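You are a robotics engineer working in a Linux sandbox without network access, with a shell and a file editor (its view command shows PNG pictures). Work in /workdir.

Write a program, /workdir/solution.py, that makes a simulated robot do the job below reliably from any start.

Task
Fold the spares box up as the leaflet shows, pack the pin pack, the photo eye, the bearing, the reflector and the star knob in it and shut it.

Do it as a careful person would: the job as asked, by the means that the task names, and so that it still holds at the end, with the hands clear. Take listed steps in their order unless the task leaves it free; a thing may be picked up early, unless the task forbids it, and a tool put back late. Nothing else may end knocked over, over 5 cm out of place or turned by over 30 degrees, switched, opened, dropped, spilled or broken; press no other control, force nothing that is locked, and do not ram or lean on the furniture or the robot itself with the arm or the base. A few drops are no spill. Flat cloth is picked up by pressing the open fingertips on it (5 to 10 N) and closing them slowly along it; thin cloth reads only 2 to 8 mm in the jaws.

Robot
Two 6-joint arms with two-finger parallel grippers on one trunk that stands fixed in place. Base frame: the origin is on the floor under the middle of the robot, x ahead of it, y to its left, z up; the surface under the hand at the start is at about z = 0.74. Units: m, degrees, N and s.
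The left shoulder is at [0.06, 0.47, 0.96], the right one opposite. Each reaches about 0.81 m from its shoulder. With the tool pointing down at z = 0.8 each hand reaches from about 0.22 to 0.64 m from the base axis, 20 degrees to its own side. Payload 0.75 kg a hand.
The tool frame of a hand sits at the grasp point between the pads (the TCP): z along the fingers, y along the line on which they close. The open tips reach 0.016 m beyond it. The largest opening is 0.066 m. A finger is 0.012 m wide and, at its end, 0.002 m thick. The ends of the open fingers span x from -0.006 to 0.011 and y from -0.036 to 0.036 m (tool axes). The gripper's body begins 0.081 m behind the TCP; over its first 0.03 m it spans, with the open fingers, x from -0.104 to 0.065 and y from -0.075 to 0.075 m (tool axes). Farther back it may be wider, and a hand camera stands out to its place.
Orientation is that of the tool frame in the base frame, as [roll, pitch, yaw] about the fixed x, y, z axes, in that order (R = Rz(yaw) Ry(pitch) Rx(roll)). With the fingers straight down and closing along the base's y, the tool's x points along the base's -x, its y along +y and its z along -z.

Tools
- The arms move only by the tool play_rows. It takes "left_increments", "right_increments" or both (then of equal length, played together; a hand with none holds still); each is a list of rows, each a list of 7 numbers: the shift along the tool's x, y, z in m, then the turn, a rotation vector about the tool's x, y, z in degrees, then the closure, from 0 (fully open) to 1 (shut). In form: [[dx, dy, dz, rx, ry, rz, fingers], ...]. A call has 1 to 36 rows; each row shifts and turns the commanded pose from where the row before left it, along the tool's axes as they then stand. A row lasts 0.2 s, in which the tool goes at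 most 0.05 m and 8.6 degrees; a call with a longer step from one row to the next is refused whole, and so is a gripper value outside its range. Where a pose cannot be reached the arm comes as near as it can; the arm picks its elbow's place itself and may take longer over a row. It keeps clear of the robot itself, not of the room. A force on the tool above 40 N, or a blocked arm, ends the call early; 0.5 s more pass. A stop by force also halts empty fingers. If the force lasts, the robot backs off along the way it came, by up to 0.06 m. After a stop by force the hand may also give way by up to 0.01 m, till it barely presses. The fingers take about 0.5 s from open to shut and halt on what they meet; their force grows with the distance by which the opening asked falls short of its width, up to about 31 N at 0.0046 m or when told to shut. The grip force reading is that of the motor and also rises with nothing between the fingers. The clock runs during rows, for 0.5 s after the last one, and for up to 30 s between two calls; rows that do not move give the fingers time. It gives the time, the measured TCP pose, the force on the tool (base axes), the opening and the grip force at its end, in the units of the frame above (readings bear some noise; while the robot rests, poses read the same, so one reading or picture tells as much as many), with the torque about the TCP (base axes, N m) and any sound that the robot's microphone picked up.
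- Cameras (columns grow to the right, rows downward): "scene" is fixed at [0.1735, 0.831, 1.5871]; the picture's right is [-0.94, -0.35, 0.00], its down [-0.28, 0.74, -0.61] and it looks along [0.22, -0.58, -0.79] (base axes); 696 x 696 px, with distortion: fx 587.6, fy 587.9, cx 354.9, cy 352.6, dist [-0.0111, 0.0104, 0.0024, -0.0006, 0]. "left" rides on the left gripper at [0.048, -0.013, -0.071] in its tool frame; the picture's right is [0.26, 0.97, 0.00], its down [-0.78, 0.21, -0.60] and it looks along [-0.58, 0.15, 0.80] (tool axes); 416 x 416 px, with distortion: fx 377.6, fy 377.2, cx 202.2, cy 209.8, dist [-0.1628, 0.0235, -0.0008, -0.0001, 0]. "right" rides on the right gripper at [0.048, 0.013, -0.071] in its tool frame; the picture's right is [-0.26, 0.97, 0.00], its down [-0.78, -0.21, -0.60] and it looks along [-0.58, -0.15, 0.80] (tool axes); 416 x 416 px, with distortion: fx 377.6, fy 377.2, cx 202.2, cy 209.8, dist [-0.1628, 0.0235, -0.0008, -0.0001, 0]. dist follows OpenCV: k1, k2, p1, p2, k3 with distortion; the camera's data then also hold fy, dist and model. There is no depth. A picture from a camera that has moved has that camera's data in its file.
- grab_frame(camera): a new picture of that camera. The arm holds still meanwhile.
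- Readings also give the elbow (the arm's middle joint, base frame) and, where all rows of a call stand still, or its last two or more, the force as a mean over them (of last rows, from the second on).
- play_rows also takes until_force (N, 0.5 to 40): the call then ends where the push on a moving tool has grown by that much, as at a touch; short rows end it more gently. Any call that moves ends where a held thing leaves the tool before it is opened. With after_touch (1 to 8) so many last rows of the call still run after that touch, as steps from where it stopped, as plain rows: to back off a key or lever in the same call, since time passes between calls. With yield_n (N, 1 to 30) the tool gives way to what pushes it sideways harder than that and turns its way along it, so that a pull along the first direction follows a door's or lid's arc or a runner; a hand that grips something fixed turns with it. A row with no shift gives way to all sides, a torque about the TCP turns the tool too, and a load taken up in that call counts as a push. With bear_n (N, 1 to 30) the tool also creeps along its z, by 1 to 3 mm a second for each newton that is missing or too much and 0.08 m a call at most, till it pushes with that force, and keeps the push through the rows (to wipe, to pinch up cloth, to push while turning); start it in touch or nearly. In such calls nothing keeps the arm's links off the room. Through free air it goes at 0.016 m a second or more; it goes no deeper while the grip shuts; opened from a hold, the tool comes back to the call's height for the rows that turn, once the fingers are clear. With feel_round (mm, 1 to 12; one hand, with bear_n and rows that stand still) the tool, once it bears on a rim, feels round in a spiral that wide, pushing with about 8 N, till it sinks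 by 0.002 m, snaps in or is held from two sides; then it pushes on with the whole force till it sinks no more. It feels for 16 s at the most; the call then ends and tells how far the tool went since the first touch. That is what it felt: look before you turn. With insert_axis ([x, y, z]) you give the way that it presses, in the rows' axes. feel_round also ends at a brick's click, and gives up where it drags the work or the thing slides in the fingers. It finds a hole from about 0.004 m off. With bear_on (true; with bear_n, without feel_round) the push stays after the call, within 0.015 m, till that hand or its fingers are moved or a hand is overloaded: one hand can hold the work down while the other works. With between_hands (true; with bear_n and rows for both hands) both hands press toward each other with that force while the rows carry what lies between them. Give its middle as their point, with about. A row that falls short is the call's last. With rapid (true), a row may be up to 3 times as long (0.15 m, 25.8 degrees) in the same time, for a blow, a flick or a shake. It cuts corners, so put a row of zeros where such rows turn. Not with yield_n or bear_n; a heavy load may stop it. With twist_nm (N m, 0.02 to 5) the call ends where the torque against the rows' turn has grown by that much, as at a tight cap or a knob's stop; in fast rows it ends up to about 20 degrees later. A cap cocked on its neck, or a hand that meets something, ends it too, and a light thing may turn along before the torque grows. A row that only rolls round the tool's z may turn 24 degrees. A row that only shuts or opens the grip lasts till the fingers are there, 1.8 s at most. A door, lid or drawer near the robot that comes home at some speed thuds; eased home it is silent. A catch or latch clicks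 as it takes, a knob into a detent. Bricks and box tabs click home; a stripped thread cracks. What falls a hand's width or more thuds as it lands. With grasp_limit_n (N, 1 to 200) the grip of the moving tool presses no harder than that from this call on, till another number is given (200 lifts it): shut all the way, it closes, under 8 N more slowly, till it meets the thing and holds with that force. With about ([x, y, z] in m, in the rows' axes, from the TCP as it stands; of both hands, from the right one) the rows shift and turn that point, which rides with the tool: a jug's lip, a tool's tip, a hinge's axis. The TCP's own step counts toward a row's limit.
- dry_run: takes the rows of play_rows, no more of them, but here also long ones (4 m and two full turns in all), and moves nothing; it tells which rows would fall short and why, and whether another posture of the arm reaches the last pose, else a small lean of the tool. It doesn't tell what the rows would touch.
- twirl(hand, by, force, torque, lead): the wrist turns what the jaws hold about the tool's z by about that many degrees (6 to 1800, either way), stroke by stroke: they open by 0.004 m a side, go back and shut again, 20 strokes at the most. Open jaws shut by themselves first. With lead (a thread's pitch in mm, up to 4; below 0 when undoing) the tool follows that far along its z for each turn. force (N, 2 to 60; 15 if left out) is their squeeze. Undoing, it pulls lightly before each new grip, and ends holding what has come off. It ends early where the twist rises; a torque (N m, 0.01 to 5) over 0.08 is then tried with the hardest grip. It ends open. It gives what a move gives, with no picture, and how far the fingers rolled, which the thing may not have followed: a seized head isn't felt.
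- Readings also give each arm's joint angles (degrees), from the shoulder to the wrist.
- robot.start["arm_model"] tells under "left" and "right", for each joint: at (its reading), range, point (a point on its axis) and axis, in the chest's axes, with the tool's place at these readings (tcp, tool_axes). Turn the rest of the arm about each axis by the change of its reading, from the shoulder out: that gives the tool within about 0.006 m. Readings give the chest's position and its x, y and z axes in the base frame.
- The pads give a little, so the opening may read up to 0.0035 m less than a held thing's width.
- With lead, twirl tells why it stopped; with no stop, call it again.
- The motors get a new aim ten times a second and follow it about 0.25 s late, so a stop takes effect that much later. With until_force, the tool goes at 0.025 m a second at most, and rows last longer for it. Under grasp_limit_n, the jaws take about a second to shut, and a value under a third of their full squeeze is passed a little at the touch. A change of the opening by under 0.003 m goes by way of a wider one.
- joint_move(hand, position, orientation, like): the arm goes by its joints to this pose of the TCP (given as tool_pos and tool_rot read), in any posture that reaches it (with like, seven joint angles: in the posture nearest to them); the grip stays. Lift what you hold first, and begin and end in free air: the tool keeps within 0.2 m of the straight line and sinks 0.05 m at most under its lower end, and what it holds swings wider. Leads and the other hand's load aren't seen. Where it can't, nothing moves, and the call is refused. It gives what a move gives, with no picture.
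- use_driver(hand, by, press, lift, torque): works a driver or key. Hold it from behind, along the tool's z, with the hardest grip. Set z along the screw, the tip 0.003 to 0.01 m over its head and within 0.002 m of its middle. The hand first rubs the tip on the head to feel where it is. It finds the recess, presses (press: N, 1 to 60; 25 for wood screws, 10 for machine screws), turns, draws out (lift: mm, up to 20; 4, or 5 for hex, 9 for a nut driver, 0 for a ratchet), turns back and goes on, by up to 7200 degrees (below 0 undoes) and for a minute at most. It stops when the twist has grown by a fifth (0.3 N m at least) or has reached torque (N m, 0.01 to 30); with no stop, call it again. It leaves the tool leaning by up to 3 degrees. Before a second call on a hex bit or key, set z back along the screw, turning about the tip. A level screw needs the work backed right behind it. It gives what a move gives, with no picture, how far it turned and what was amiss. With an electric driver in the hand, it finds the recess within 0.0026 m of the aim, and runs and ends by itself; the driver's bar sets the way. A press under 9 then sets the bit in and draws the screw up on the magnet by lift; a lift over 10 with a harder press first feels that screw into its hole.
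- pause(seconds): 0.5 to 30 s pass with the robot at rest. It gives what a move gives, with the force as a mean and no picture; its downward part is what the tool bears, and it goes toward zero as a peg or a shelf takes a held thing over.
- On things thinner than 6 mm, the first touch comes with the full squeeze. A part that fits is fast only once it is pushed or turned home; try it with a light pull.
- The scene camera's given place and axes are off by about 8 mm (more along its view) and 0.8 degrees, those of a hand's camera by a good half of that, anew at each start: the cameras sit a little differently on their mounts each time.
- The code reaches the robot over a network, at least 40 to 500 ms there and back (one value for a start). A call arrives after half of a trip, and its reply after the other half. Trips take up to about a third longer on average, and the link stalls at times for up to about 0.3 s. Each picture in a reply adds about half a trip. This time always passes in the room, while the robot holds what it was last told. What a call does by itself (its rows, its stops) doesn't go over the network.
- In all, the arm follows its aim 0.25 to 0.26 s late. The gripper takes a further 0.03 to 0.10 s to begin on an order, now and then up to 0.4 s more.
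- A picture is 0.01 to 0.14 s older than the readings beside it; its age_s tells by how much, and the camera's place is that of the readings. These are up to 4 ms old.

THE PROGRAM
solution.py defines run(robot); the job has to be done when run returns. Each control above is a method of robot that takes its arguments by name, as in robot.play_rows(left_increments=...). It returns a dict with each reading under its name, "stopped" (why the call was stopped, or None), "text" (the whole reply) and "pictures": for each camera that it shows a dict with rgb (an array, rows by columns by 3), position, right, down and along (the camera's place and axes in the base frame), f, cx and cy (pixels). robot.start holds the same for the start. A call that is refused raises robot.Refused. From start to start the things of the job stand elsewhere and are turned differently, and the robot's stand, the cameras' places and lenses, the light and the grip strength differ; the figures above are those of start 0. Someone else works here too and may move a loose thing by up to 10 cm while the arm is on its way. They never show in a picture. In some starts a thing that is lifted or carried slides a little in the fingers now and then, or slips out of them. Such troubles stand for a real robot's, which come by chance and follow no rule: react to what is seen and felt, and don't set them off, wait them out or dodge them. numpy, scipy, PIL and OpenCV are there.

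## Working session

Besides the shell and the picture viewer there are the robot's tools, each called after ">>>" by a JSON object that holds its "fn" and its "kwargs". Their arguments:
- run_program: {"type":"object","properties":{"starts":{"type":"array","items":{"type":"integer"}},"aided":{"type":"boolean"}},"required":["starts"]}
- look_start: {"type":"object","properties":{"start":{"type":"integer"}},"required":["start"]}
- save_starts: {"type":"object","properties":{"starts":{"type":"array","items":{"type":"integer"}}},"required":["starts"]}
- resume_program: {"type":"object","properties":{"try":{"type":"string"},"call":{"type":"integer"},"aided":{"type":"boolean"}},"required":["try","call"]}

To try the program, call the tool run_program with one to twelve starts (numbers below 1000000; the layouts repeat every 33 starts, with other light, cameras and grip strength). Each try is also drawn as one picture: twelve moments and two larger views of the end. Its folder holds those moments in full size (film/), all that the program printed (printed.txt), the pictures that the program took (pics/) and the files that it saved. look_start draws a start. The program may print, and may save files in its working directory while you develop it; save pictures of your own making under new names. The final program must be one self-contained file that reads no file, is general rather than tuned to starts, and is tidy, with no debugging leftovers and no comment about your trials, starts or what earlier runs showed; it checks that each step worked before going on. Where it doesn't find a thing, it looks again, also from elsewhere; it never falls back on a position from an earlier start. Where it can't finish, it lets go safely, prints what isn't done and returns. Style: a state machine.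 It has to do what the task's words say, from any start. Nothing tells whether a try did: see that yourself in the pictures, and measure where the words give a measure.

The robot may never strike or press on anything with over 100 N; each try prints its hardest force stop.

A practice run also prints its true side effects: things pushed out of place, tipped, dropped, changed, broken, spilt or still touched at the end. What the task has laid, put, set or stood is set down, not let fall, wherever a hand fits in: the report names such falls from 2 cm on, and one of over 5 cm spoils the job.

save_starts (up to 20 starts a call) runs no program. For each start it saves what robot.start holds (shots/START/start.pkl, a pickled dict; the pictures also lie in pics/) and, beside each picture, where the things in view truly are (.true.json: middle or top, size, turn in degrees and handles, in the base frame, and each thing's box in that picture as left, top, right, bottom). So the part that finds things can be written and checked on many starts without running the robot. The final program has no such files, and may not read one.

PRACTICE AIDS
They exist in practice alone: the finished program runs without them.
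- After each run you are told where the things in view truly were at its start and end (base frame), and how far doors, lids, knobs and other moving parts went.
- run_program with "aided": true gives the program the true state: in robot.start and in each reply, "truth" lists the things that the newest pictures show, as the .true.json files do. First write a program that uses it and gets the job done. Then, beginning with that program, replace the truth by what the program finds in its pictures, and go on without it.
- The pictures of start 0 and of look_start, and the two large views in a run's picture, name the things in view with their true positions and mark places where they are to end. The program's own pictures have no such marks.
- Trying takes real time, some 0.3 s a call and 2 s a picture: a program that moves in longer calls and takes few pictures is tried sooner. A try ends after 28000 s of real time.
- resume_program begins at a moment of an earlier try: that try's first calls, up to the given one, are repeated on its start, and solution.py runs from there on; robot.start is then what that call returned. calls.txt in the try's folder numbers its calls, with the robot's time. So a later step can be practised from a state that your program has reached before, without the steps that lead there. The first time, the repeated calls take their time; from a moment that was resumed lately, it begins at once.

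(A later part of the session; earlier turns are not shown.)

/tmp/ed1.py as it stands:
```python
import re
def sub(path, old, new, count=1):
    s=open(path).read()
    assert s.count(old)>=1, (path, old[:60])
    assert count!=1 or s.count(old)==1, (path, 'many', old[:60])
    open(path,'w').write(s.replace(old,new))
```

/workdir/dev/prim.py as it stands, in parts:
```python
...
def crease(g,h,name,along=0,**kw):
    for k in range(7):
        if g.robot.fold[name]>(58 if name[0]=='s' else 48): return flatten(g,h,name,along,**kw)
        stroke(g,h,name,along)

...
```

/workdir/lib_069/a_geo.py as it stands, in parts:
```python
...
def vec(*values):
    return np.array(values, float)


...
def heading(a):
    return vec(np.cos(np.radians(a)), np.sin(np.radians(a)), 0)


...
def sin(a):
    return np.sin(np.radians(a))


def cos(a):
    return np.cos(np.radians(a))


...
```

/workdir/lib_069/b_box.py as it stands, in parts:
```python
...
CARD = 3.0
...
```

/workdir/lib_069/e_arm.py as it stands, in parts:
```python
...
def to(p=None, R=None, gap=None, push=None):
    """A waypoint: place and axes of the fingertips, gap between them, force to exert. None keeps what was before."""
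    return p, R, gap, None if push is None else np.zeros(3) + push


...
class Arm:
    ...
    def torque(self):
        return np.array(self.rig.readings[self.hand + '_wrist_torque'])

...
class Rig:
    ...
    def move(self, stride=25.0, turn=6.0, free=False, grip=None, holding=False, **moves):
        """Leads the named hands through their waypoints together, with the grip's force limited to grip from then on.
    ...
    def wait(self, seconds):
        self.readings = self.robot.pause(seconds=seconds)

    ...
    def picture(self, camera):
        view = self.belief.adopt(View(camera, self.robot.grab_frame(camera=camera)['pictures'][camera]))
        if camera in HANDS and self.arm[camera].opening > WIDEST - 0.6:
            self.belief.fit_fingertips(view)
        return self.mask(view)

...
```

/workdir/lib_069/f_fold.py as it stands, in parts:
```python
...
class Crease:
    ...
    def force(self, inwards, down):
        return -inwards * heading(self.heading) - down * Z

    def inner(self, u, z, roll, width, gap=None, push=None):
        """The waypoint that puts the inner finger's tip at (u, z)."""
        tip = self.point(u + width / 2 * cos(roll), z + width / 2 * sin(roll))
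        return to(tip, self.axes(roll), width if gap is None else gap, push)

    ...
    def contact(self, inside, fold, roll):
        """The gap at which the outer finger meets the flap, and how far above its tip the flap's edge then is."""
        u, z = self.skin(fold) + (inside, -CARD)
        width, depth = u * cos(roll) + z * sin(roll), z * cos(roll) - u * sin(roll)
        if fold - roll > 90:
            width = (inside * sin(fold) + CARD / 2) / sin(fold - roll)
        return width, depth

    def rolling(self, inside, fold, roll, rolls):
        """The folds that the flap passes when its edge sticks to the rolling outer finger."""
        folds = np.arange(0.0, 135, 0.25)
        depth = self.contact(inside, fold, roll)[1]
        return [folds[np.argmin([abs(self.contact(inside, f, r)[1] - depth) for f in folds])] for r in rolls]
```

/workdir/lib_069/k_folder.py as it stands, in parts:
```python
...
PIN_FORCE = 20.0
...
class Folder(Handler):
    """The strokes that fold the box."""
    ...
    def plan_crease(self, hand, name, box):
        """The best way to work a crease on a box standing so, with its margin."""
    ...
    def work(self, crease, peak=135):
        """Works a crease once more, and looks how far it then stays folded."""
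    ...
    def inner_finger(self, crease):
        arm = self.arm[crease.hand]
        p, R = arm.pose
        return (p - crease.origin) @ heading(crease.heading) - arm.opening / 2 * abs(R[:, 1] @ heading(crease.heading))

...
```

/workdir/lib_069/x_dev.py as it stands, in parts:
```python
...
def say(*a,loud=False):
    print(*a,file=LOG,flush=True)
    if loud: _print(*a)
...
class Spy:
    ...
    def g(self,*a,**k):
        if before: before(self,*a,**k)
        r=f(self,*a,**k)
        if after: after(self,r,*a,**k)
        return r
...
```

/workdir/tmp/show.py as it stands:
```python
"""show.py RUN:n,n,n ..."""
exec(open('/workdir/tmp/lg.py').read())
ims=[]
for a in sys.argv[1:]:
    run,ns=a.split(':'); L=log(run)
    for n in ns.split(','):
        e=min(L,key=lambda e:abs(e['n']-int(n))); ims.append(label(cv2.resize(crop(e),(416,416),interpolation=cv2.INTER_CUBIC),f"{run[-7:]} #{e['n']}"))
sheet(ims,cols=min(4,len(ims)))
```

>>> {"fn": "resume_program", "kwargs": {"try": "069_start85", "call": 36, "aided": true}}

```text
start 85: the program ran to its end; ended at 112 s after 33 calls; force stops 0; side effects: none; picture: runs/070_start85/film.png
truly, at the start (base frame, m): spares box middle [0.475, 0.309, 0.741], turned 49.0 degrees; pin pack middle [0.308, -0.049, 0.751], turned 70.0 degrees; spares box inside top [0.474, 0.31, 0.743], turned 49.0 degrees; photo eye middle [0.418, -0.16, 0.75], turned 166.0 degrees; bearing middle [0.4, 0.001, 0.748], turned 81.0 degrees; reflector middle [0.498, -0.082, 0.748], turned 93.0 degrees; star knob middle [0.578, -0.026, 0.752], turned 65.0 degrees; spares box left side middle [0.404, 0.226, 0.741], turned to 0.0 degrees (shut 90.0, open 0.0); spares box left back ear middle [0.328, 0.292,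 0.741], turned to 0.0 degrees (shut 90.0, open 0.0); spares box left front ear middle [0.484, 0.159, 0.741], turned to -0.0 degrees (shut 90.0, open 0.0); spares box left lid wing middle [0.258, 0.364, 0.741], turned to 0.0 degrees (shut 90.0, open 0.0); spares box back wall middle [0.398, 0.375, 0.741], turned to -0.0 degrees (shut 90.0, open 0.0); spares box front wall middle [0.553, 0.243, 0.741], turned to -0.0 degrees (shut 90.0, open 0.0); spares box wall top middle [0.572, 0.226, 0.741], turned to -0.0 degrees (shut 90.0, open 0.0); spares box lid middle [0.324, 0.438, 0.741], turned to -0.0 degrees (shut 90.0, open 0.0); spares box inner wall middle [0.592, 0.21, 0.741], turned to 0.0 degrees (shut 90.0, open 0.0)
truly, at the end (base frame, m): spares box middle [0.473, 0.309, 0.741], turned 49.0 degrees; pin pack middle [0.308, -0.049, 0.751], turned 70.0 degrees; spares box inside top [0.472, 0.31, 0.743], turned 49.0 degrees; photo eye middle [0.418, -0.16, 0.75], turned 166.0 degrees; bearing middle [0.4, 0.001, 0.748], turned 81.0 degrees; reflector middle [0.498, -0.082, 0.748], turned 93.0 degrees; star knob middle [0.578, -0.026, 0.752], turned 65.0 degrees; spares box left side middle [0.402, 0.226, 0.742], turned to 2.1 degrees (shut 90.0, open 0.0); spares box left back ear middle [0.325, 0.292, 0.742], turned to 0.1 degrees (shut 90.0, open 0.0); spares box left front ear middle [0.481, 0.158, 0.742], turned to 0.0 degrees (shut 90.0, open 0.0); spares box front wall middle [0.55, 0.242, 0.742], turned to 0.0 degrees (shut 90.0, open 0.0); spares box back wall middle [0.396, 0.375, 0.742], turned to 0.1 degrees (shut 90.0, open 0.0); spares box wall top middle [0.57, 0.225, 0.742], turned to -0.0 degrees (shut 90.0, open 0.0); spares box inner wall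 middle [0.589, 0.209, 0.742], turned to -0.0 degrees (shut 90.0, open 0.0); spares box left lid wing middle [0.256, 0.365, 0.742], turned to 0.0 degrees (shut 90.0, open 0.0); spares box right side middle [0.544, 0.391, 0.742], turned to 0.0 degrees (shut 90.0, open 0.0)
truly, parts that move: spares box left side turns from 90 (shut) to 0 (open) degrees: 0 at the start, 0 to 17.5 on the way, 2.1 at the end; spares box left back ear turns from 90 (shut) to 0 (open) degrees: 0 at the start, 0 to 0.1 on the way, 0.1 at the end; spares box left front ear turns from 90 (shut) to 0 (open) degrees: -0 at the start, -0 to -0 on the way, 0 at the end; spares box left lid wing turns from 90 (shut) to 0 (open) degrees: 0 at the start, 0 to 0 on the way, 0 at the end; spares box back wall turns from 90 (shut) to 0 (open) degrees: -0 at the start, -0 to 0.1 on the way, 0.1 at the end; spares box front wall turns from 90 (shut) to 0 (open) degrees: -0 at the start, -0 to -0 on the way, 0 at the end; spares box wall top turns from 90 (shut) to 0 (open) degrees: -0 at the start, -0 to -0 on the way, -0 at the end; spares box lid turns from 90 (shut) to 0 (open) degrees: -0 at the start, -0 to -0 on the way, -0 at the end
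pre roll -2.4 inner -17.9 z 2.7 open 65.6 sq 0.1 F [-0.1 17.4] T 0.43 true 0.1
grip roll -2.3 inner -17.2 z 2.7 open 60.8 sq 12.5 F [-0.7 18.7] T 0.44 true 0.3
r=-0.1 f=2.8 roll -0.6 inner -17.1 z 2.7 open 60.8 sq 12.5 F [ 0.3 19.1] T 0.74 true 2.6
r=1.9 f=5.2 roll 1.4 inner -17.0 z 2.8 open 60.8 sq 12.0 F [ 2.7 19.9] T 0.73 true 5.5
r=3.8 f=8.0 roll 3.2 inner -17.0 z 2.8 open 60.6 sq 11.8 F [ 2.5 19.5] T 0.78 true 8.0
r=5.7 f=10.8 roll 5.0 inner -16.9 z 2.8 open 60.4 sq 11.3 F [ 3.9 19.6] T 0.76 true 10.5
r=7.6 f=13.2 roll 7.0 inner -16.7 z 2.7 open 60.2 sq 11.3 F [ 4.1 18.1] T 0.73 true 12.9
r=9.6 f=16.0 roll 9.2 inner -16.8 z 2.7 open 60.0 sq 12.4 F [ 5.  18.5] T 0.78 true 15.7
r=11.5 f=18.5 roll 10.5 inner -16.5 z 2.9 open 59.8 sq 11.8 F [ 4.7 20.1] T 0.75 true 17.5
r=13.4 f=21.2 roll 12.7 inner -16.1 z 3.1 open 50.8 sq 0.0 F [ 2.9 18.6] T 0.47 true 2.1
r=15.4 f=24.0 roll 14.3 inner -15.9 z 3.1 open 50.4 sq 0.0 F [ 3.3 17.5] T 0.44 true 2.1
r=17.3 f=26.5 roll 16.4 inner -15.6 z 3.3 open 50.2 sq 0.0 F [ 3.6 17.9] T 0.47 true 2.1
END #69 t=111 real 49s cpu 1s fold_sides {'survey': 1, 'calibrate': 2, 'make_room': 1, 'fold_sides': 2}
```

```bash
cd /workdir; cat > dev/e91.py <<'E'

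def var_stroke(self, crease, inside, roll, peak):
    hand, fold = crease.hand, crease.fold
    end = roll + 27 * crease.length / 63
    rolls = np.linspace(roll, end, 6)[1:]
    width, grip = crease.contact(inside, fold, roll)[0], V.get('grip',12.5)
    gap = crease.contact(inside, crease.rolling(inside, fold, roll, rolls)[-1], end)[0] - 10
    arm=self.arm[hand]
    def rep(t):
        p,R=arm.pose; h=heading(crease.heading)
        r=np.degrees(np.arcsin(R[:,2]@h))
        say(t,f"roll {r:.1f} inner {self.inner_finger(crease):.1f} z {p[2]-arm.opening/2*sin(r):.1f} open {arm.opening:.1f} sq {arm.squeeze:.1f} T {arm.torque@heading(crease.heading+90):.2f}",f"true {self.robot.fold[crease.name]:.1f}",loud=t=='end')
    rep('pre')
    self.move(**{hand: [crease.inner(-inside, CARD, roll, width, gap), to(), to()]}, grip=V.get('first',grip))
    rep('grip')
    inside += np.clip(self.arm[hand].opening + 1.5 - width, -3, 3)
    if V.get('seat'):
        self.move(**{hand: [crease.inner(-inside, CARD, roll-V['seat'], arm.opening, gap), to()]}, grip=V.get('first',grip)); rep('seat')
        if 'first' in V: self.move(**{hand: [to(), to()]}, grip=grip); rep('regrip')
    path = [crease.inner(-inside, CARD, r, crease.contact(inside, f, r)[0] - 1.5, gap, crease.force(min(V.get('inw',3), V.get('inw',3)*(r + 3) / 12), PIN_FORCE))
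                    for f, r in zip(crease.rolling(inside, fold, roll, rolls), rolls)]
    self.move(**{hand: path}, turn=4.6, grip=grip)
    self.picture('left'); rep('end')
    self.wait(1)
    if arm.squeeze>2: self.lifted.add(crease.name)
Folder.stroke=var_stroke
VS=eval(open('/workdir/tmp/vs.txt').read())
V={}
def main(g):
    import os
    k=0
    while os.path.exists(f'/tmp/var_{k}'): k+=1
    open(f'/tmp/var_{k}','w')
    for v in VS[k]:
        V.clear(); V.update(v); say(v,loud=True)
        g.work(g.plan_crease('left','side-',g.box)[1])
        if 'side-' in g.lifted: break
E
echo "[[dict(seat=2)]*2,[dict(grip=8.5)]*2+[dict(grip=18)]*2,[dict(inw=0),dict(inw=6),dict(seat=2,first=8,grip=18),dict(seat=3,first=8,grip=25)]]" > tmp/vs.txt; rm -f /tmp/var_*
./mk -r 069_start85/ck_36 -e dev/e91.py
```

```text
(no output)
```

>>> {"fn": "resume_program", "kwargs": {"try": "069_start85", "call": 36, "aided": true}}

```text
start 85: the program ran to its end; ended at 124 s after 33 calls; force stops 0; side effects: none; picture: runs/071_start85/film.png
truly, at the start (base frame, m): spares box middle [0.475, 0.309, 0.741], turned 49.0 degrees; pin pack middle [0.308, -0.049, 0.751], turned 70.0 degrees; spares box inside top [0.474, 0.31, 0.743], turned 49.0 degrees; photo eye middle [0.418, -0.16, 0.75], turned 166.0 degrees; bearing middle [0.4, 0.001, 0.748], turned 81.0 degrees; reflector middle [0.498, -0.082, 0.748], turned 93.0 degrees; star knob middle [0.578, -0.026, 0.752], turned 65.0 degrees; spares box left side middle [0.404, 0.226, 0.741], turned to 0.0 degrees (shut 90.0, open 0.0); spares box left back ear middle [0.328, 0.292, 0.741], turned to 0.0 degrees (shut 90.0, open 0.0); spares box left front ear middle [0.484, 0.159, 0.741], turned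 to -0.0 degrees (shut 90.0, open 0.0); spares box left lid wing middle [0.258, 0.364, 0.741], turned to 0.0 degrees (shut 90.0, open 0.0); spares box back wall middle [0.398, 0.375, 0.741], turned to -0.0 degrees (shut 90.0, open 0.0); spares box front wall middle [0.553, 0.243, 0.741], turned to -0.0 degrees (shut 90.0, open 0.0); spares box wall top middle [0.572, 0.226, 0.741], turned to -0.0 degrees (shut 90.0, open 0.0); spares box lid middle [0.324, 0.438, 0.741], turned to -0.0 degrees (shut 90.0, open 0.0); spares box inner wall middle [0.592, 0.21, 0.741], turned to 0.0 degrees (shut 90.0, open 0.0)
truly, at the end (base frame, m): spares box middle [0.475, 0.311, 0.741], turned 50.0 degrees; pin pack middle [0.308, -0.049, 0.751], turned 70.0 degrees; spares box inside top [0.473, 0.312, 0.743], turned 50.0 degrees; photo eye middle [0.418, -0.16, 0.75], turned 166.0 degrees; bearing middle [0.4, 0.001, 0.748], turned 81.0 degrees; reflector middle [0.498, -0.082, 0.748], turned 93.0 degrees; star knob middle [0.578, -0.026, 0.752], turned 65.0 degrees; spares box left side middle [0.404, 0.228, 0.742], turned to 1.0 degrees (shut 90.0, open 0.0); spares box left back ear middle [0.327, 0.293, 0.742], turned to 0.1 degrees (shut 90.0, open 0.0); spares box left front ear middle [0.483, 0.16, 0.742], turned to 0.0 degrees (shut 90.0, open 0.0); spares box front wall middle [0.552, 0.245, 0.742], turned to 0.1 degrees (shut 90.0, open 0.0); spares box back wall middle [0.397, 0.377, 0.742], turned to 0.0 degrees (shut 90.0, open 0.0); spares box wall top middle [0.572, 0.228, 0.742], turned to -0.0 degrees (shut 90.0, open 0.0); spares box inner wall middle [0.591, 0.211, 0.742], turned to -0.0 degrees (shut 90.0, open 0.0); spares box left lid wing middle [0.257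, 0.366, 0.742], turned to 0.0 degrees (shut 90.0, open 0.0); spares box right side middle [0.545, 0.394, 0.741], turned to 0.0 degrees (shut 90.0, open 0.0)
truly, parts that move: spares box left side turns from 90 (shut) to 0 (open) degrees: 0 at the start, 0 to 1 on the way, 1 at the end; spares box left back ear turns from 90 (shut) to 0 (open) degrees: 0 at the start, 0 to 0.1 on the way, 0.1 at the end; spares box left front ear turns from 90 (shut) to 0 (open) degrees: -0 at the start, -0 to -0 on the way, 0 at the end; spares box left lid wing turns from 90 (shut) to 0 (open) degrees: 0 at the start, 0 to 0 on the way, 0 at the end; spares box back wall turns from 90 (shut) to 0 (open) degrees: -0 at the start, -0 to 0.1 on the way, 0 at the end; spares box front wall turns from 90 (shut) to 0 (open) degrees: -0 at the start, -0 to 0.1 on the way, 0.1 at the end; spares box wall top turns from 90 (shut) to 0 (open) degrees: -0 at the start, -0 to -0 on the way, -0 at the end; spares box lid turns from 90 (shut) to 0 (open) degrees: -0 at the start, -0 to -0 on the way, -0 at the end
{'seat': 2}
end roll 16.8 inner -7.2 z 3.2 open 49.4 sq 0.0 T 0.39 true 0.3
{'seat': 2}
end roll 16.7 inner -7.5 z 3.4 open 49.6 sq 0.1 T 0.34 true 1.0
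END #69 t=123 real 65s cpu 1s fold_sides {'survey': 1, 'calibrate': 2, 'make_room': 1, 'fold_sides': 2}
```

>>> {"fn": "resume_program", "kwargs": {"try": "069_start85", "call": 36, "aided": true}}

```text
start 85: the program ran to its end; ended at 158 s after 61 calls; force stops 0; side effects: none; picture: runs/072_start85/film.png
truly, at the start (base frame, m): spares box middle [0.475, 0.309, 0.741], turned 49.0 degrees; pin pack middle [0.308, -0.049, 0.751], turned 70.0 degrees; spares box inside top [0.474, 0.31, 0.743], turned 49.0 degrees; photo eye middle [0.418, -0.16, 0.75], turned 166.0 degrees; bearing middle [0.4, 0.001, 0.748], turned 81.0 degrees; reflector middle [0.498, -0.082, 0.748], turned 93.0 degrees; star knob middle [0.578, -0.026, 0.752], turned 65.0 degrees; spares box left side middle [0.404, 0.226, 0.741], turned to 0.0 degrees (shut 90.0, open 0.0); spares box left back ear middle [0.328, 0.292, 0.741], turned to 0.0 degrees (shut 90.0, open 0.0); spares box left front ear middle [0.484, 0.159, 0.741], turned to -0.0 degrees (shut 90.0, open 0.0); spares box left lid wing middle [0.258, 0.364, 0.741], turned to 0.0 degrees (shut 90.0, open 0.0); spares box back wall middle [0.398, 0.375, 0.741], turned to -0.0 degrees (shut 90.0, open 0.0); spares box front wall middle [0.553, 0.243, 0.741], turned to -0.0 degrees (shut 90.0, open 0.0); spares box wall top middle [0.572, 0.226, 0.741], turned to -0.0 degrees (shut 90.0, open 0.0); spares box lid middle [0.324, 0.438, 0.741], turned to -0.0 degrees (shut 90.0, open 0.0); spares box inner wall middle [0.592, 0.21, 0.741], turned to 0.0 degrees (shut 90.0, open 0.0)
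truly, at the end (base frame, m): spares box middle [0.471, 0.309, 0.741], turned 49.0 degrees; pin pack middle [0.308, -0.049, 0.751], turned 70.0 degrees; spares box inside top [0.469, 0.31, 0.743], turned 49.0 degrees; photo eye middle [0.418, -0.16, 0.75], turned 166.0 degrees; bearing middle [0.4, 0.001, 0.748], turned 81.0 degrees; reflector middle [0.498, -0.082, 0.748], turned 93.0 degrees; star knob middle [0.578, -0.026, 0.752], turned 65.0 degrees; spares box left side middle [0.399, 0.227, 0.742], turned to 0.2 degrees (shut 90.0, open 0.0); spares box left back ear middle [0.323, 0.293, 0.742], turned to 0.3 degrees (shut 90.0, open 0.0); spares box left front ear middle [0.478, 0.158, 0.742], turned to 0.0 degrees (shut 90.0, open 0.0); spares box front wall middle [0.548, 0.242, 0.742], turned to 0.1 degrees (shut 90.0, open 0.0); spares box back wall middle [0.394, 0.376, 0.742], turned to 0.1 degrees (shut 90.0, open 0.0); spares box wall top middle [0.567, 0.225, 0.742], turned to -0.0 degrees (shut 90.0, open 0.0); spares box inner wall middle [0.586, 0.209, 0.742], turned to -0.0 degrees (shut 90.0, open 0.0); spares box left lid wing middle [0.254, 0.366, 0.742], turned to 0.1 degrees (shut 90.0, open 0.0); spares box right side middle [0.542, 0.391, 0.742], turned to 0.0 degrees (shut 90.0, open 0.0)
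truly, parts that move: spares box left side turns from 90 (shut) to 0 (open) degrees: 0 at the start, 0 to 0.5 on the way, 0.2 at the end; spares box left back ear turns from 90 (shut) to 0 (open) degrees: 0 at the start, 0 to 0.3 on the way, 0.3 at the end; spares box left front ear turns from 90 (shut) to 0 (open) degrees: -0 at the start, -0 to -0 on the way, 0 at the end; spares box left lid wing turns from 90 (shut) to 0 (open) degrees: 0 at the start, 0 to 0.1 on the way, 0.1 at the end; spares box back wall turns from 90 (shut) to 0 (open) degrees: -0 at the start, -0 to 0.1 on the way, 0.1 at the end; spares box front wall turns from 90 (shut) to 0 (open) degrees: -0 at the start, -0 to 0.1 on the way, 0.1 at the end; spares box wall top turns from 90 (shut) to 0 (open) degrees: -0 at the start, -0 to -0 on the way, -0 at the end; spares box lid turns from 90 (shut) to 0 (open) degrees: -0 at the start, -0 to -0 on the way, -0 at the end
{'grip': 8.5}
end roll 16.2 inner -17.2 z 3.3 open 50.8 sq 0.0 T 0.48 true 0.1
{'grip': 8.5}
end roll 16.3 inner -18.2 z 3.5 open 52.0 sq 0.0 T 0.47 true 0.1
{'grip': 18}
end roll 16.2 inner -15.9 z 3.7 open 52.0 sq 0.0 T 0.49 true 0.1
{'grip': 18}
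end roll 16.5 inner -15.1 z 3.8 open 50.0 sq 0.0 T 0.47 true 0.1
END #97 t=158 real 124s cpu 3s fold_sides {'survey': 1, 'calibrate': 2, 'make_room': 1, 'fold_sides': 2}
```

>>> {"fn": "resume_program", "kwargs": {"try": "069_start85", "call": 36, "aided": true}}

```text
start 85: the program ran to its end; ended at 164 s after 64 calls; force stops 0; side effects: none; picture: runs/073_start85/film.png
truly, at the start (base frame, m): spares box middle [0.475, 0.309, 0.741], turned 49.0 degrees; pin pack middle [0.308, -0.049, 0.751], turned 70.0 degrees; spares box inside top [0.474, 0.31, 0.743], turned 49.0 degrees; photo eye middle [0.418, -0.16, 0.75], turned 166.0 degrees; bearing middle [0.4, 0.001, 0.748], turned 81.0 degrees; reflector middle [0.498, -0.082, 0.748], turned 93.0 degrees; star knob middle [0.578, -0.026, 0.752], turned 65.0 degrees; spares box left side middle [0.404, 0.226, 0.741], turned to 0.0 degrees (shut 90.0, open 0.0); spares box left back ear middle [0.328, 0.292, 0.741], turned to 0.0 degrees (shut 90.0, open 0.0); spares box left front ear middle [0.484, 0.159, 0.741], turned to -0.0 degrees (shut 90.0, open 0.0); spares box left lid wing middle [0.258, 0.364, 0.741], turned to 0.0 degrees (shut 90.0, open 0.0); spares box back wall middle [0.398, 0.375, 0.741], turned to -0.0 degrees (shut 90.0, open 0.0); spares box front wall middle [0.553, 0.243, 0.741], turned to -0.0 degrees (shut 90.0, open 0.0); spares box wall top middle [0.572, 0.226, 0.741], turned to -0.0 degrees (shut 90.0, open 0.0); spares box lid middle [0.324, 0.438, 0.741], turned to -0.0 degrees (shut 90.0, open 0.0); spares box inner wall middle [0.592, 0.21, 0.741], turned to 0.0 degrees (shut 90.0, open 0.0)
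truly, at the end (base frame, m): spares box middle [0.474, 0.31, 0.741], turned 50.0 degrees; pin pack middle [0.308, -0.049, 0.751], turned 70.0 degrees; spares box inside top [0.472, 0.312, 0.743], turned 50.0 degrees; photo eye middle [0.418, -0.16, 0.75], turned 166.0 degrees; bearing middle [0.4, 0.001, 0.748], turned 81.0 degrees; reflector middle [0.498, -0.082, 0.748], turned 93.0 degrees; star knob middle [0.578, -0.026, 0.752], turned 65.0 degrees; spares box left side middle [0.403, 0.227, 0.742], turned to 1.4 degrees (shut 90.0, open 0.0); spares box left back ear middle [0.326, 0.293, 0.742], turned to 0.1 degrees (shut 90.0, open 0.0); spares box left front ear middle [0.482, 0.16, 0.742], turned to 0.0 degrees (shut 90.0, open 0.0); spares box front wall middle [0.551, 0.244, 0.742], turned to 0.1 degrees (shut 90.0, open 0.0); spares box back wall middle [0.396, 0.376, 0.742], turned to 0.1 degrees (shut 90.0, open 0.0); spares box wall top middle [0.571, 0.228, 0.742], turned to -0.0 degrees (shut 90.0, open 0.0); spares box inner wall middle [0.59, 0.211, 0.742], turned to -0.0 degrees (shut 90.0, open 0.0); spares box left lid wing middle [0.256, 0.366, 0.742], turned to 0.0 degrees (shut 90.0, open 0.0); spares box right side middle [0.544, 0.393, 0.742], turned to 0.0 degrees (shut 90.0, open 0.0)
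truly, parts that move: spares box left side turns from 90 (shut) to 0 (open) degrees: 0 at the start, 0 to 1.6 on the way, 1.4 at the end; spares box left back ear turns from 90 (shut) to 0 (open) degrees: 0 at the start, 0 to 0.1 on the way, 0.1 at the end; spares box left front ear turns from 90 (shut) to 0 (open) degrees: -0 at the start, -0 to -0 on the way, 0 at the end; spares box left lid wing turns from 90 (shut) to 0 (open) degrees: 0 at the start, 0 to 0 on the way, 0 at the end; spares box back wall turns from 90 (shut) to 0 (open) degrees: -0 at the start, -0 to 0.1 on the way, 0.1 at the end; spares box front wall turns from 90 (shut) to 0 (open) degrees: -0 at the start, -0 to 0.1 on the way, 0.1 at the end; spares box wall top turns from 90 (shut) to 0 (open) degrees: -0 at the start, -0 to -0 on the way, -0 at the end; spares box lid turns from 90 (shut) to 0 (open) degrees: -0 at the start, -0 to -0 on the way, -0 at the end
{'inw': 0}
end roll 16.4 inner -15.6 z 3.5 open 51.2 sq 0.1 T 0.47 true 0.1
{'inw': 6}
end roll 16.5 inner -16.8 z 3.3 open 54.0 sq 0.0 T 0.49 true 0.1
{'seat': 2, 'first': 8, 'grip': 18}
end roll 16.8 inner -7.5 z 3.8 open 49.4 sq 0.1 T 0.42 true 1.6
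{'seat': 3, 'first': 8, 'grip': 25}
end roll 16.3 inner -8.0 z 4.1 open 49.6 sq 0.0 T 0.33 true 1.4
END #100 t=163 real 127s cpu 3s fold_sides {'survey': 1, 'calibrate': 2, 'make_room': 1, 'fold_sides': 2}
```

```bash
cd /workdir; grep -hE "^(pre|grip|seat|regrip|end|\{)" runs/07[123]_start85/log.txt; python tmp/show.py 070_start85:46,48,52,58,60,62,64,66; ls dev | tr '\n' ' '
```

```text
{'seat': 2}
pre roll -2.1 inner -17.7 z 2.7 open 66.0 sq 0.5 T 0.82 true 0.1
grip roll -2.2 inner -17.1 z 2.8 open 60.4 sq 12.1 T 0.56 true 0.1
seat roll -3.3 inner -8.1 z 2.9 open 51.6 sq 0.3 T -0.76 true 0.1
end roll 16.8 inner -7.2 z 3.2 open 49.4 sq 0.0 T 0.39 true 0.3
{'seat': 2}
pre roll -2.3 inner -19.8 z 3.0 open 65.8 sq 0.1 T 0.24 true 0.3
grip roll -2.3 inner -18.8 z 3.1 open 62.8 sq 12.1 T 0.59 true 0.3
seat roll -3.4 inner -8.7 z 3.6 open 52.4 sq 1.3 T -0.82 true 0.3
end roll 16.7 inner -7.5 z 3.4 open 49.6 sq 0.1 T 0.34 true 1.0
{'grip': 8.5}
pre roll -2.2 inner -17.8 z 2.9 open 65.6 sq 0.3 T 0.76 true 0.1
grip roll -2.1 inner -17.8 z 2.9 open 61.0 sq 8.0 T 0.51 true 0.1
end roll 16.2 inner -17.2 z 3.3 open 50.8 sq 0.0 T 0.48 true 0.1
{'grip': 8.5}
pre roll -2.2 inner -19.0 z 3.0 open 66.0 sq 0.5 T 0.79 true 0.1
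grip roll -2.1 inner -18.7 z 2.8 open 62.0 sq 7.8 T 0.74 true 0.1
end roll 16.3 inner -18.2 z 3.5 open 52.0 sq 0.0 T 0.47 true 0.1
{'grip': 18}
pre roll -2.2 inner -18.7 z 3.0 open 65.8 sq 0.1 T 0.37 true 0.2
grip roll -2.2 inner -17.4 z 3.1 open 61.6 sq 15.9 T 0.62 true 0.2
end roll 16.2 inner -15.9 z 3.7 open 52.0 sq 0.0 T 0.49 true 0.1
{'grip': 18}
pre roll -2.3 inner -18.6 z 3.1 open 66.0 sq 0.1 T 0.23 true 0.2
grip roll -2.1 inner -16.8 z 3.1 open 61.2 sq 16.7 T 0.81 true 0.2
end roll 16.5 inner -15.1 z 3.8 open 50.0 sq 0.0 T 0.47 true 0.1
{'inw': 0}
pre roll -2.3 inner -17.8 z 2.9 open 65.6 sq 0.1 T 0.44 true 0.1
grip roll -2.2 inner -17.0 z 2.9 open 60.8 sq 12.0 T 0.43 true 0.1
end roll 16.4 inner -15.6 z 3.5 open 51.2 sq 0.1 T 0.47 true 0.1
{'inw': 6}
pre roll -2.3 inner -18.1 z 3.2 open 65.2 sq 0.1 T 0.60 true 0.1
grip roll -2.0 inner -17.4 z 2.9 open 60.8 sq 12.1 T 0.88 true 0.1
end roll 16.5 inner -16.8 z 3.3 open 54.0 sq 0.0 T 0.49 true 0.1
{'seat': 2, 'first': 8, 'grip': 18}
pre roll -2.3 inner -19.4 z 3.3 open 66.0 sq 0.0 T 0.14 true 0.2
grip roll -2.1 inner -18.0 z 3.2 open 62.0 sq 8.4 T 0.81 true 0.2
seat roll -3.1 inner -8.3 z 3.5 open 52.2 sq 1.1 T -0.80 true 0.2
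regrip roll -3.1 inner -8.2 z 3.5 open 52.0 sq 0.9 T -0.80 true 0.2
end roll 16.8 inner -7.5 z 3.8 open 49.4 sq 0.1 T 0.42 true 1.6
{'seat': 3, 'first': 8, 'grip': 25}
pre roll -2.3 inner -19.7 z 3.1 open 66.0 sq 0.0 T 0.20 true 1.4
grip roll -2.3 inner -19.0 z 3.3 open 62.8 sq 7.8 T 0.61 true 1.4
seat roll -4.3 inner -8.4 z 4.7 open 52.0 sq 0.6 T -0.92 true 1.4
regrip roll -4.3 inner -8.3 z 4.7 open 51.8 sq 0.1 T -0.94 true 1.4
end roll 16.3 inner -8.0 z 4.1 open 49.6 sq 0.0 T 0.33 true 1.4
base.py e1.py e10.py e11.py e12.py e13.py e14.py e15.py e16.py e17.py e18.py e19.py e2.py e20.py e21.py e22.py e23.py e24.py e25.py e26.py e27.py e28.py e29.py e3.py e30.py e31.py e32.py e33.py e4.py e5.py e6.py e7.py e8.py e9.py e90.py e91.py kin.py prim.py v1.py v2.py v3.py v4.py 
```

View /workdir/tmp/m.png

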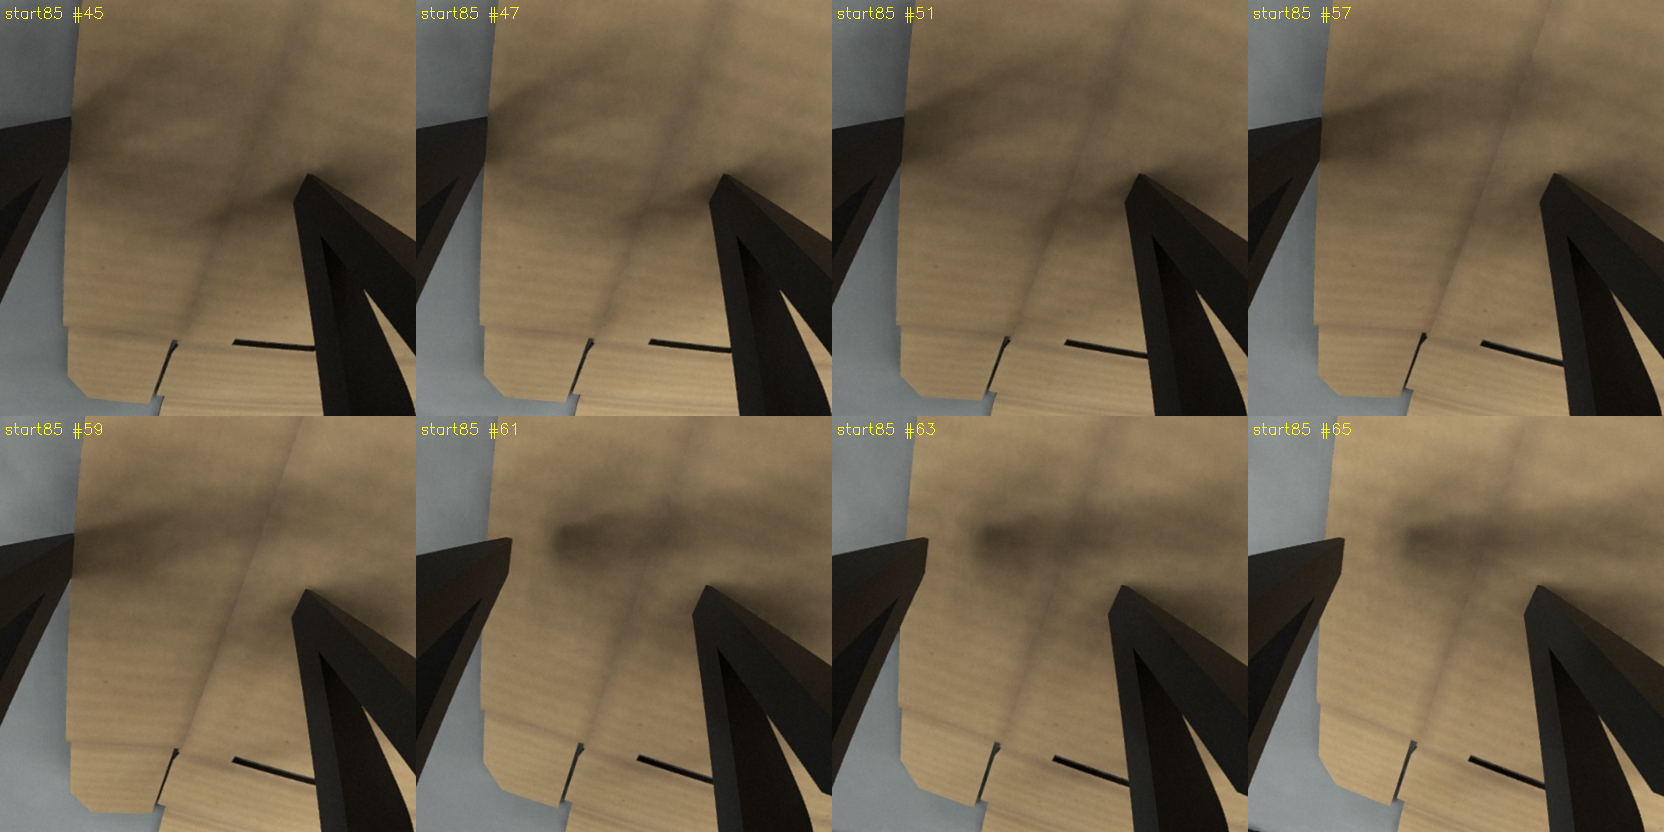

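```bash
cd /workdir; python - <<'E'
exec(open('/tmp/ed1.py').read())
sub('dev/e91.py',"self.move(**{hand: [crease.inner(-inside, CARD, roll, width, gap), to(), to()]}, grip=V.get('first',grip))",
"roll-=V.get('d',0)+V.get('k',0)*(arm.torque@heading(crease.heading+90)-0.2)\n    self.move(**{hand: [crease.inner(-inside, CARD, roll, width, gap), to(), to()]}, grip=V.get('first',grip))")
sub('dev/e91.py',"loud=t=='end'","loud=True")
E
echo "[[dict(d=0.25,k=0.4)]*2,[dict(d=0.5,k=0.4)]*2,[dict(d=0.8,k=0.4)]*2]" > tmp/vs.txt; rm -f /tmp/var_*
./mk -r 069_start85/ck_36 -e dev/e91.py
```

```text
(no output)
```

>>> {"fn": "resume_program", "kwargs": {"try": "069_start85", "call": 36, "aided": true}}

```text
start 85: the program ran to its end; ended at 119 s after 28 calls; force stops 0; side effects: none; picture: runs/074_start85/film.png
truly, at the start (base frame, m): spares box middle [0.475, 0.309, 0.741], turned 49.0 degrees; pin pack middle [0.308, -0.049, 0.751], turned 70.0 degrees; spares box inside top [0.474, 0.31, 0.743], turned 49.0 degrees; photo eye middle [0.418, -0.16, 0.75], turned 166.0 degrees; bearing middle [0.4, 0.001, 0.748], turned 81.0 degrees; reflector middle [0.498, -0.082, 0.748], turned 93.0 degrees; star knob middle [0.578, -0.026, 0.752], turned 65.0 degrees; spares box left side middle [0.404, 0.226, 0.741], turned to 0.0 degrees (shut 90.0, open 0.0); spares box left back ear middle [0.328, 0.292, 0.741], turned to 0.0 degrees (shut 90.0, open 0.0); spares box left front ear middle [0.484, 0.159, 0.741], turned to -0.0 degrees (shut 90.0, open 0.0); spares box left lid wing middle [0.258, 0.364, 0.741], turned to 0.0 degrees (shut 90.0, open 0.0); spares box back wall middle [0.398, 0.375, 0.741], turned to -0.0 degrees (shut 90.0,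 open 0.0); spares box front wall middle [0.553, 0.243, 0.741], turned to -0.0 degrees (shut 90.0, open 0.0); spares box wall top middle [0.572, 0.226, 0.741], turned to -0.0 degrees (shut 90.0, open 0.0); spares box lid middle [0.324, 0.438, 0.741], turned to -0.0 degrees (shut 90.0, open 0.0); spares box inner wall middle [0.592, 0.21, 0.741], turned to 0.0 degrees (shut 90.0, open 0.0)
truly, at the end (base frame, m): spares box middle [0.472, 0.308, 0.741], turned 49.0 degrees; pin pack middle [0.308, -0.049, 0.751], turned 70.0 degrees; spares box inside top [0.471, 0.309, 0.743], turned 49.0 degrees; photo eye middle [0.418, -0.16, 0.75], turned 166.0 degrees; bearing middle [0.4, 0.001, 0.748], turned 81.0 degrees; reflector middle [0.498, -0.082, 0.748], turned 93.0 degrees; star knob middle [0.578, -0.026, 0.752], turned 65.0 degrees; spares box left side middle [0.401, 0.225, 0.742], turned to 0.2 degrees (shut 90.0, open 0.0); spares box left back ear middle [0.324, 0.292, 0.742], turned to 0.1 degrees (shut 90.0, open 0.0); spares box left front ear middle [0.48, 0.157, 0.742], turned to 0.0 degrees (shut 90.0, open 0.0); spares box back wall middle [0.395, 0.375, 0.742], turned to 0.0 degrees (shut 90.0, open 0.0); spares box front wall middle [0.549, 0.242, 0.742], turned to 0.0 degrees (shut 90.0, open 0.0); spares box wall top middle [0.569, 0.225, 0.742], turned to -0.0 degrees (shut 90.0, open 0.0); spares box inner wall middle [0.588, 0.208, 0.742], turned to -0.0 degrees (shut 90.0, open 0.0); spares box left lid wing middle [0.255, 0.365, 0.742], turned to 0.0 degrees (shut 90.0, open 0.0); spares box right side middle [0.543, 0.391, 0.742], turned to 0.0 degrees (shut 90.0, open 0.0)
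truly, parts that move: spares box left side turns from 90 (shut) to 0 (open) degrees: 0 at the start, 0 to 0.2 on the way, 0.2 at the end; spares box left back ear turns from 90 (shut) to 0 (open) degrees: 0 at the start, 0 to 0.1 on the way, 0.1 at the end; spares box left front ear turns from 90 (shut) to 0 (open) degrees: -0 at the start, -0 to -0 on the way, 0 at the end; spares box left lid wing turns from 90 (shut) to 0 (open) degrees: 0 at the start, 0 to 0 on the way, 0 at the end; spares box back wall turns from 90 (shut) to 0 (open) degrees: -0 at the start, -0 to 0.1 on the way, 0 at the end; spares box front wall turns from 90 (shut) to 0 (open) degrees: -0 at the start, -0 to -0 on the way, 0 at the end; spares box wall top turns from 90 (shut) to 0 (open) degrees: -0 at the start, -0 to -0 on the way, -0 at the end; spares box lid turns from 90 (shut) to 0 (open) degrees: -0 at the start, -0 to -0 on the way, -0 at the end
{'d': 0.25, 'k': 0.4}
pre roll -2.3 inner -17.8 z 2.9 open 65.6 sq 0.1 T 0.44 true 0.1
grip roll -2.4 inner -17.0 z 2.9 open 60.8 sq 12.0 T 0.32 true 0.1
end roll 16.3 inner -15.9 z 3.4 open 50.2 sq 0.1 T 0.22 true 0.1
{'d': 0.25, 'k': 0.4}
pre roll -2.3 inner -19.1 z 3.0 open 66.0 sq 0.1 T 0.15 true 0.1
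grip roll -2.4 inner -17.7 z 3.0 open 62.0 sq 12.1 T 0.20 true 0.1
end roll 16.2 inner -16.5 z 3.5 open 50.0 sq 0.0 T 0.49 true 0.1
END #64 t=118 real 46s cpu 1s fold_sides {'survey': 1, 'calibrate': 2, 'make_room': 1, 'fold_sides': 2}
```

>>> {"fn": "resume_program", "kwargs": {"try": "069_start85", "call": 36, "aided": true}}

```text
start 85: the program ran to its end; ended at 122 s after 32 calls; force stops 0; side effects: none; picture: runs/075_start85/film.png
truly, at the start (base frame, m): spares box middle [0.475, 0.309, 0.741], turned 49.0 degrees; pin pack middle [0.308, -0.049, 0.751], turned 70.0 degrees; spares box inside top [0.474, 0.31, 0.743], turned 49.0 degrees; photo eye middle [0.418, -0.16, 0.75], turned 166.0 degrees; bearing middle [0.4, 0.001, 0.748], turned 81.0 degrees; reflector middle [0.498, -0.082, 0.748], turned 93.0 degrees; star knob middle [0.578, -0.026, 0.752], turned 65.0 degrees; spares box left side middle [0.404, 0.226, 0.741], turned to 0.0 degrees (shut 90.0, open 0.0); spares box left back ear middle [0.328, 0.292, 0.741], turned to 0.0 degrees (shut 90.0, open 0.0); spares box left front ear middle [0.484, 0.159, 0.741], turned to -0.0 degrees (shut 90.0, open 0.0); spares box left lid wing middle [0.258, 0.364, 0.741], turned to 0.0 degrees (shut 90.0, open 0.0); spares box back wall middle [0.398, 0.375, 0.741], turned to -0.0 degrees (shut 90.0, open 0.0); spares box front wall middle [0.553, 0.243, 0.741], turned to -0.0 degrees (shut 90.0, open 0.0); spares box wall top middle [0.572, 0.226, 0.741], turned to -0.0 degrees (shut 90.0, open 0.0); spares box lid middle [0.324, 0.438, 0.741], turned to -0.0 degrees (shut 90.0, open 0.0); spares box inner wall middle [0.592, 0.21, 0.741], turned to 0.0 degrees (shut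 90.0, open 0.0)
truly, at the end (base frame, m): spares box middle [0.472, 0.309, 0.741], turned 49.0 degrees; pin pack middle [0.308, -0.049, 0.751], turned 70.0 degrees; spares box inside top [0.471, 0.31, 0.743], turned 49.0 degrees; photo eye middle [0.418, -0.16, 0.75], turned 166.0 degrees; bearing middle [0.4, 0.001, 0.748], turned 81.0 degrees; reflector middle [0.498, -0.082, 0.748], turned 93.0 degrees; star knob middle [0.578, -0.026, 0.752], turned 65.0 degrees; spares box left side middle [0.401, 0.226, 0.742], turned to 0.1 degrees (shut 90.0, open 0.0); spares box left front ear middle [0.48, 0.158, 0.742], turned to 0.0 degrees (shut 90.0, open 0.0); spares box left back ear middle [0.324, 0.293, 0.742], turned to 0.1 degrees (shut 90.0, open 0.0); spares box front wall middle [0.549, 0.242, 0.742], turned to 0.1 degrees (shut 90.0, open 0.0); spares box back wall middle [0.395, 0.375, 0.742], turned to 0.0 degrees (shut 90.0, open 0.0); spares box wall top middle [0.569, 0.225, 0.742], turned to -0.0 degrees (shut 90.0, open 0.0); spares box inner wall middle [0.588, 0.209, 0.742], turned to -0.0 degrees (shut 90.0, open 0.0); spares box left lid wing middle [0.255, 0.366, 0.742], turned to 0.1 degrees (shut 90.0, open 0.0); spares box right side middle [0.544, 0.391, 0.742], turned to 0.0 degrees (shut 90.0, open 0.0)
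truly, parts that move: spares box left side turns from 90 (shut) to 0 (open) degrees: 0 at the start, 0 to 0.3 on the way, 0.1 at the end; spares box left back ear turns from 90 (shut) to 0 (open) degrees: 0 at the start, 0 to 0.1 on the way, 0.1 at the end; spares box left front ear turns from 90 (shut) to 0 (open) degrees: -0 at the start, -0 to -0 on the way, 0 at the end; spares box left lid wing turns from 90 (shut) to 0 (open) degrees: 0 at the start, 0 to 0.1 on the way, 0.1 at the end; spares box back wall turns from 90 (shut) to 0 (open) degrees: -0 at the start, -0 to 0.2 on the way, 0 at the end; spares box front wall turns from 90 (shut) to 0 (open) degrees: -0 at the start, -0 to 0.1 on the way, 0.1 at the end; spares box wall top turns from 90 (shut) to 0 (open) degrees: -0 at the start, -0 to -0 on the way, -0 at the end; spares box lid turns from 90 (shut) to 0 (open) degrees: -0 at the start, -0 to -0 on the way, -0 at the end
{'d': 0.5, 'k': 0.4}
pre roll -2.2 inner -18.0 z 2.9 open 65.6 sq 0.7 T 0.78 true 0.1
grip roll -2.6 inner -15.9 z 2.8 open 59.2 sq 11.9 T 0.24 true 0.1
end roll 16.3 inner -15.0 z 3.2 open 50.8 sq 0.0 T 0.49 true 0.1
{'d': 0.5, 'k': 0.4}
pre roll -2.3 inner -18.4 z 2.8 open 66.0 sq 0.1 T 0.17 true 0.1
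grip roll -2.3 inner -17.2 z 2.9 open 61.2 sq 12.1 T 0.61 true 0.1
end roll 16.3 inner -16.0 z 3.6 open 51.2 sq 0.0 T 0.48 true 0.1
END #68 t=122 real 50s cpu 1s fold_sides {'survey': 1, 'calibrate': 2, 'make_room': 1, 'fold_sides': 2}
```

```bash
cd /workdir; cat > dev/e92.py <<'E'

def slow_stroke(self, crease, inside, roll, peak):
    hand, fold = crease.hand, crease.fold
    end = roll + 27 * crease.length / 63
    rolls = np.linspace(roll, end, V.get('n',10)+1)[1:]
    width, grip = crease.contact(inside, fold, roll)[0], V.get('grip',12.5)
    gap = crease.contact(inside, crease.rolling(inside, fold, roll, rolls)[-1], end)[0] - 10
    arm=self.arm[hand]; out=[]
    def rep():
        self.picture('left')
        p,R=arm.pose; h=heading(crease.heading)
        r=np.degrees(np.arcsin(R[:,2]@h)); u=self.inner_finger(crease); f=self.robot.fold[crease.name]; z=p[2]-arm.opening/2*sin(r)
        tip=vec(u+(arm.opening+1.5)*cos(r),z+(arm.opening+1.5)*sin(r)-1.5)
        depth=1.5-(tip@vec(-sin(f),cos(f)))
        out.append(f"f{f:.1f} r{r:.1f} d{depth:.1f} u{u:.1f} q{arm.squeeze:.0f}")
    self.move(**{hand: [crease.inner(-inside, CARD, roll, width, gap), to(), to()]}, grip=grip)
    rep()
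    inside += np.clip(self.arm[hand].opening + 1.5 - width, -3, 3)
    for f, r in zip(crease.rolling(inside, fold, roll, rolls), rolls):
        self.move(**{hand: [crease.inner(-inside, CARD, r, crease.contact(inside, f, r)[0] - 1.5, gap, crease.force(min(3, (r + 3) / 4), PIN_FORCE))]},grip=grip)
        rep()
        if arm.squeeze<2: break
    say(crease.name,V,' | '.join(out),loud=True)
Folder.stroke=slow_stroke
VS=eval(open('/workdir/tmp/vs.txt').read())
V={}
def main(g):
    import os
    k=0
    while os.path.exists(f'/tmp/var_{k}'): k+=1
    open(f'/tmp/var_{k}','w')
    for name,v in VS[k]:
        V.clear(); V.update(v)
        m,c=g.plan_crease('left',name,g.box)
        if m>0: g.work(c)
E
echo "[[('side-',dict(grip=20)),('side+',dict(grip=20)),('wing-',dict(grip=20)),('wing+',dict(grip=20))],[('side-',dict(grip=8)),('side+',dict(grip=8)),('wing-',dict(grip=8)),('wing+',dict(grip=8))]]" > tmp/vs.txt; rm -f /tmp/var_*
./mk -r 069_start85/ck_36 -e dev/e92.py
```

```text
(no output)
```

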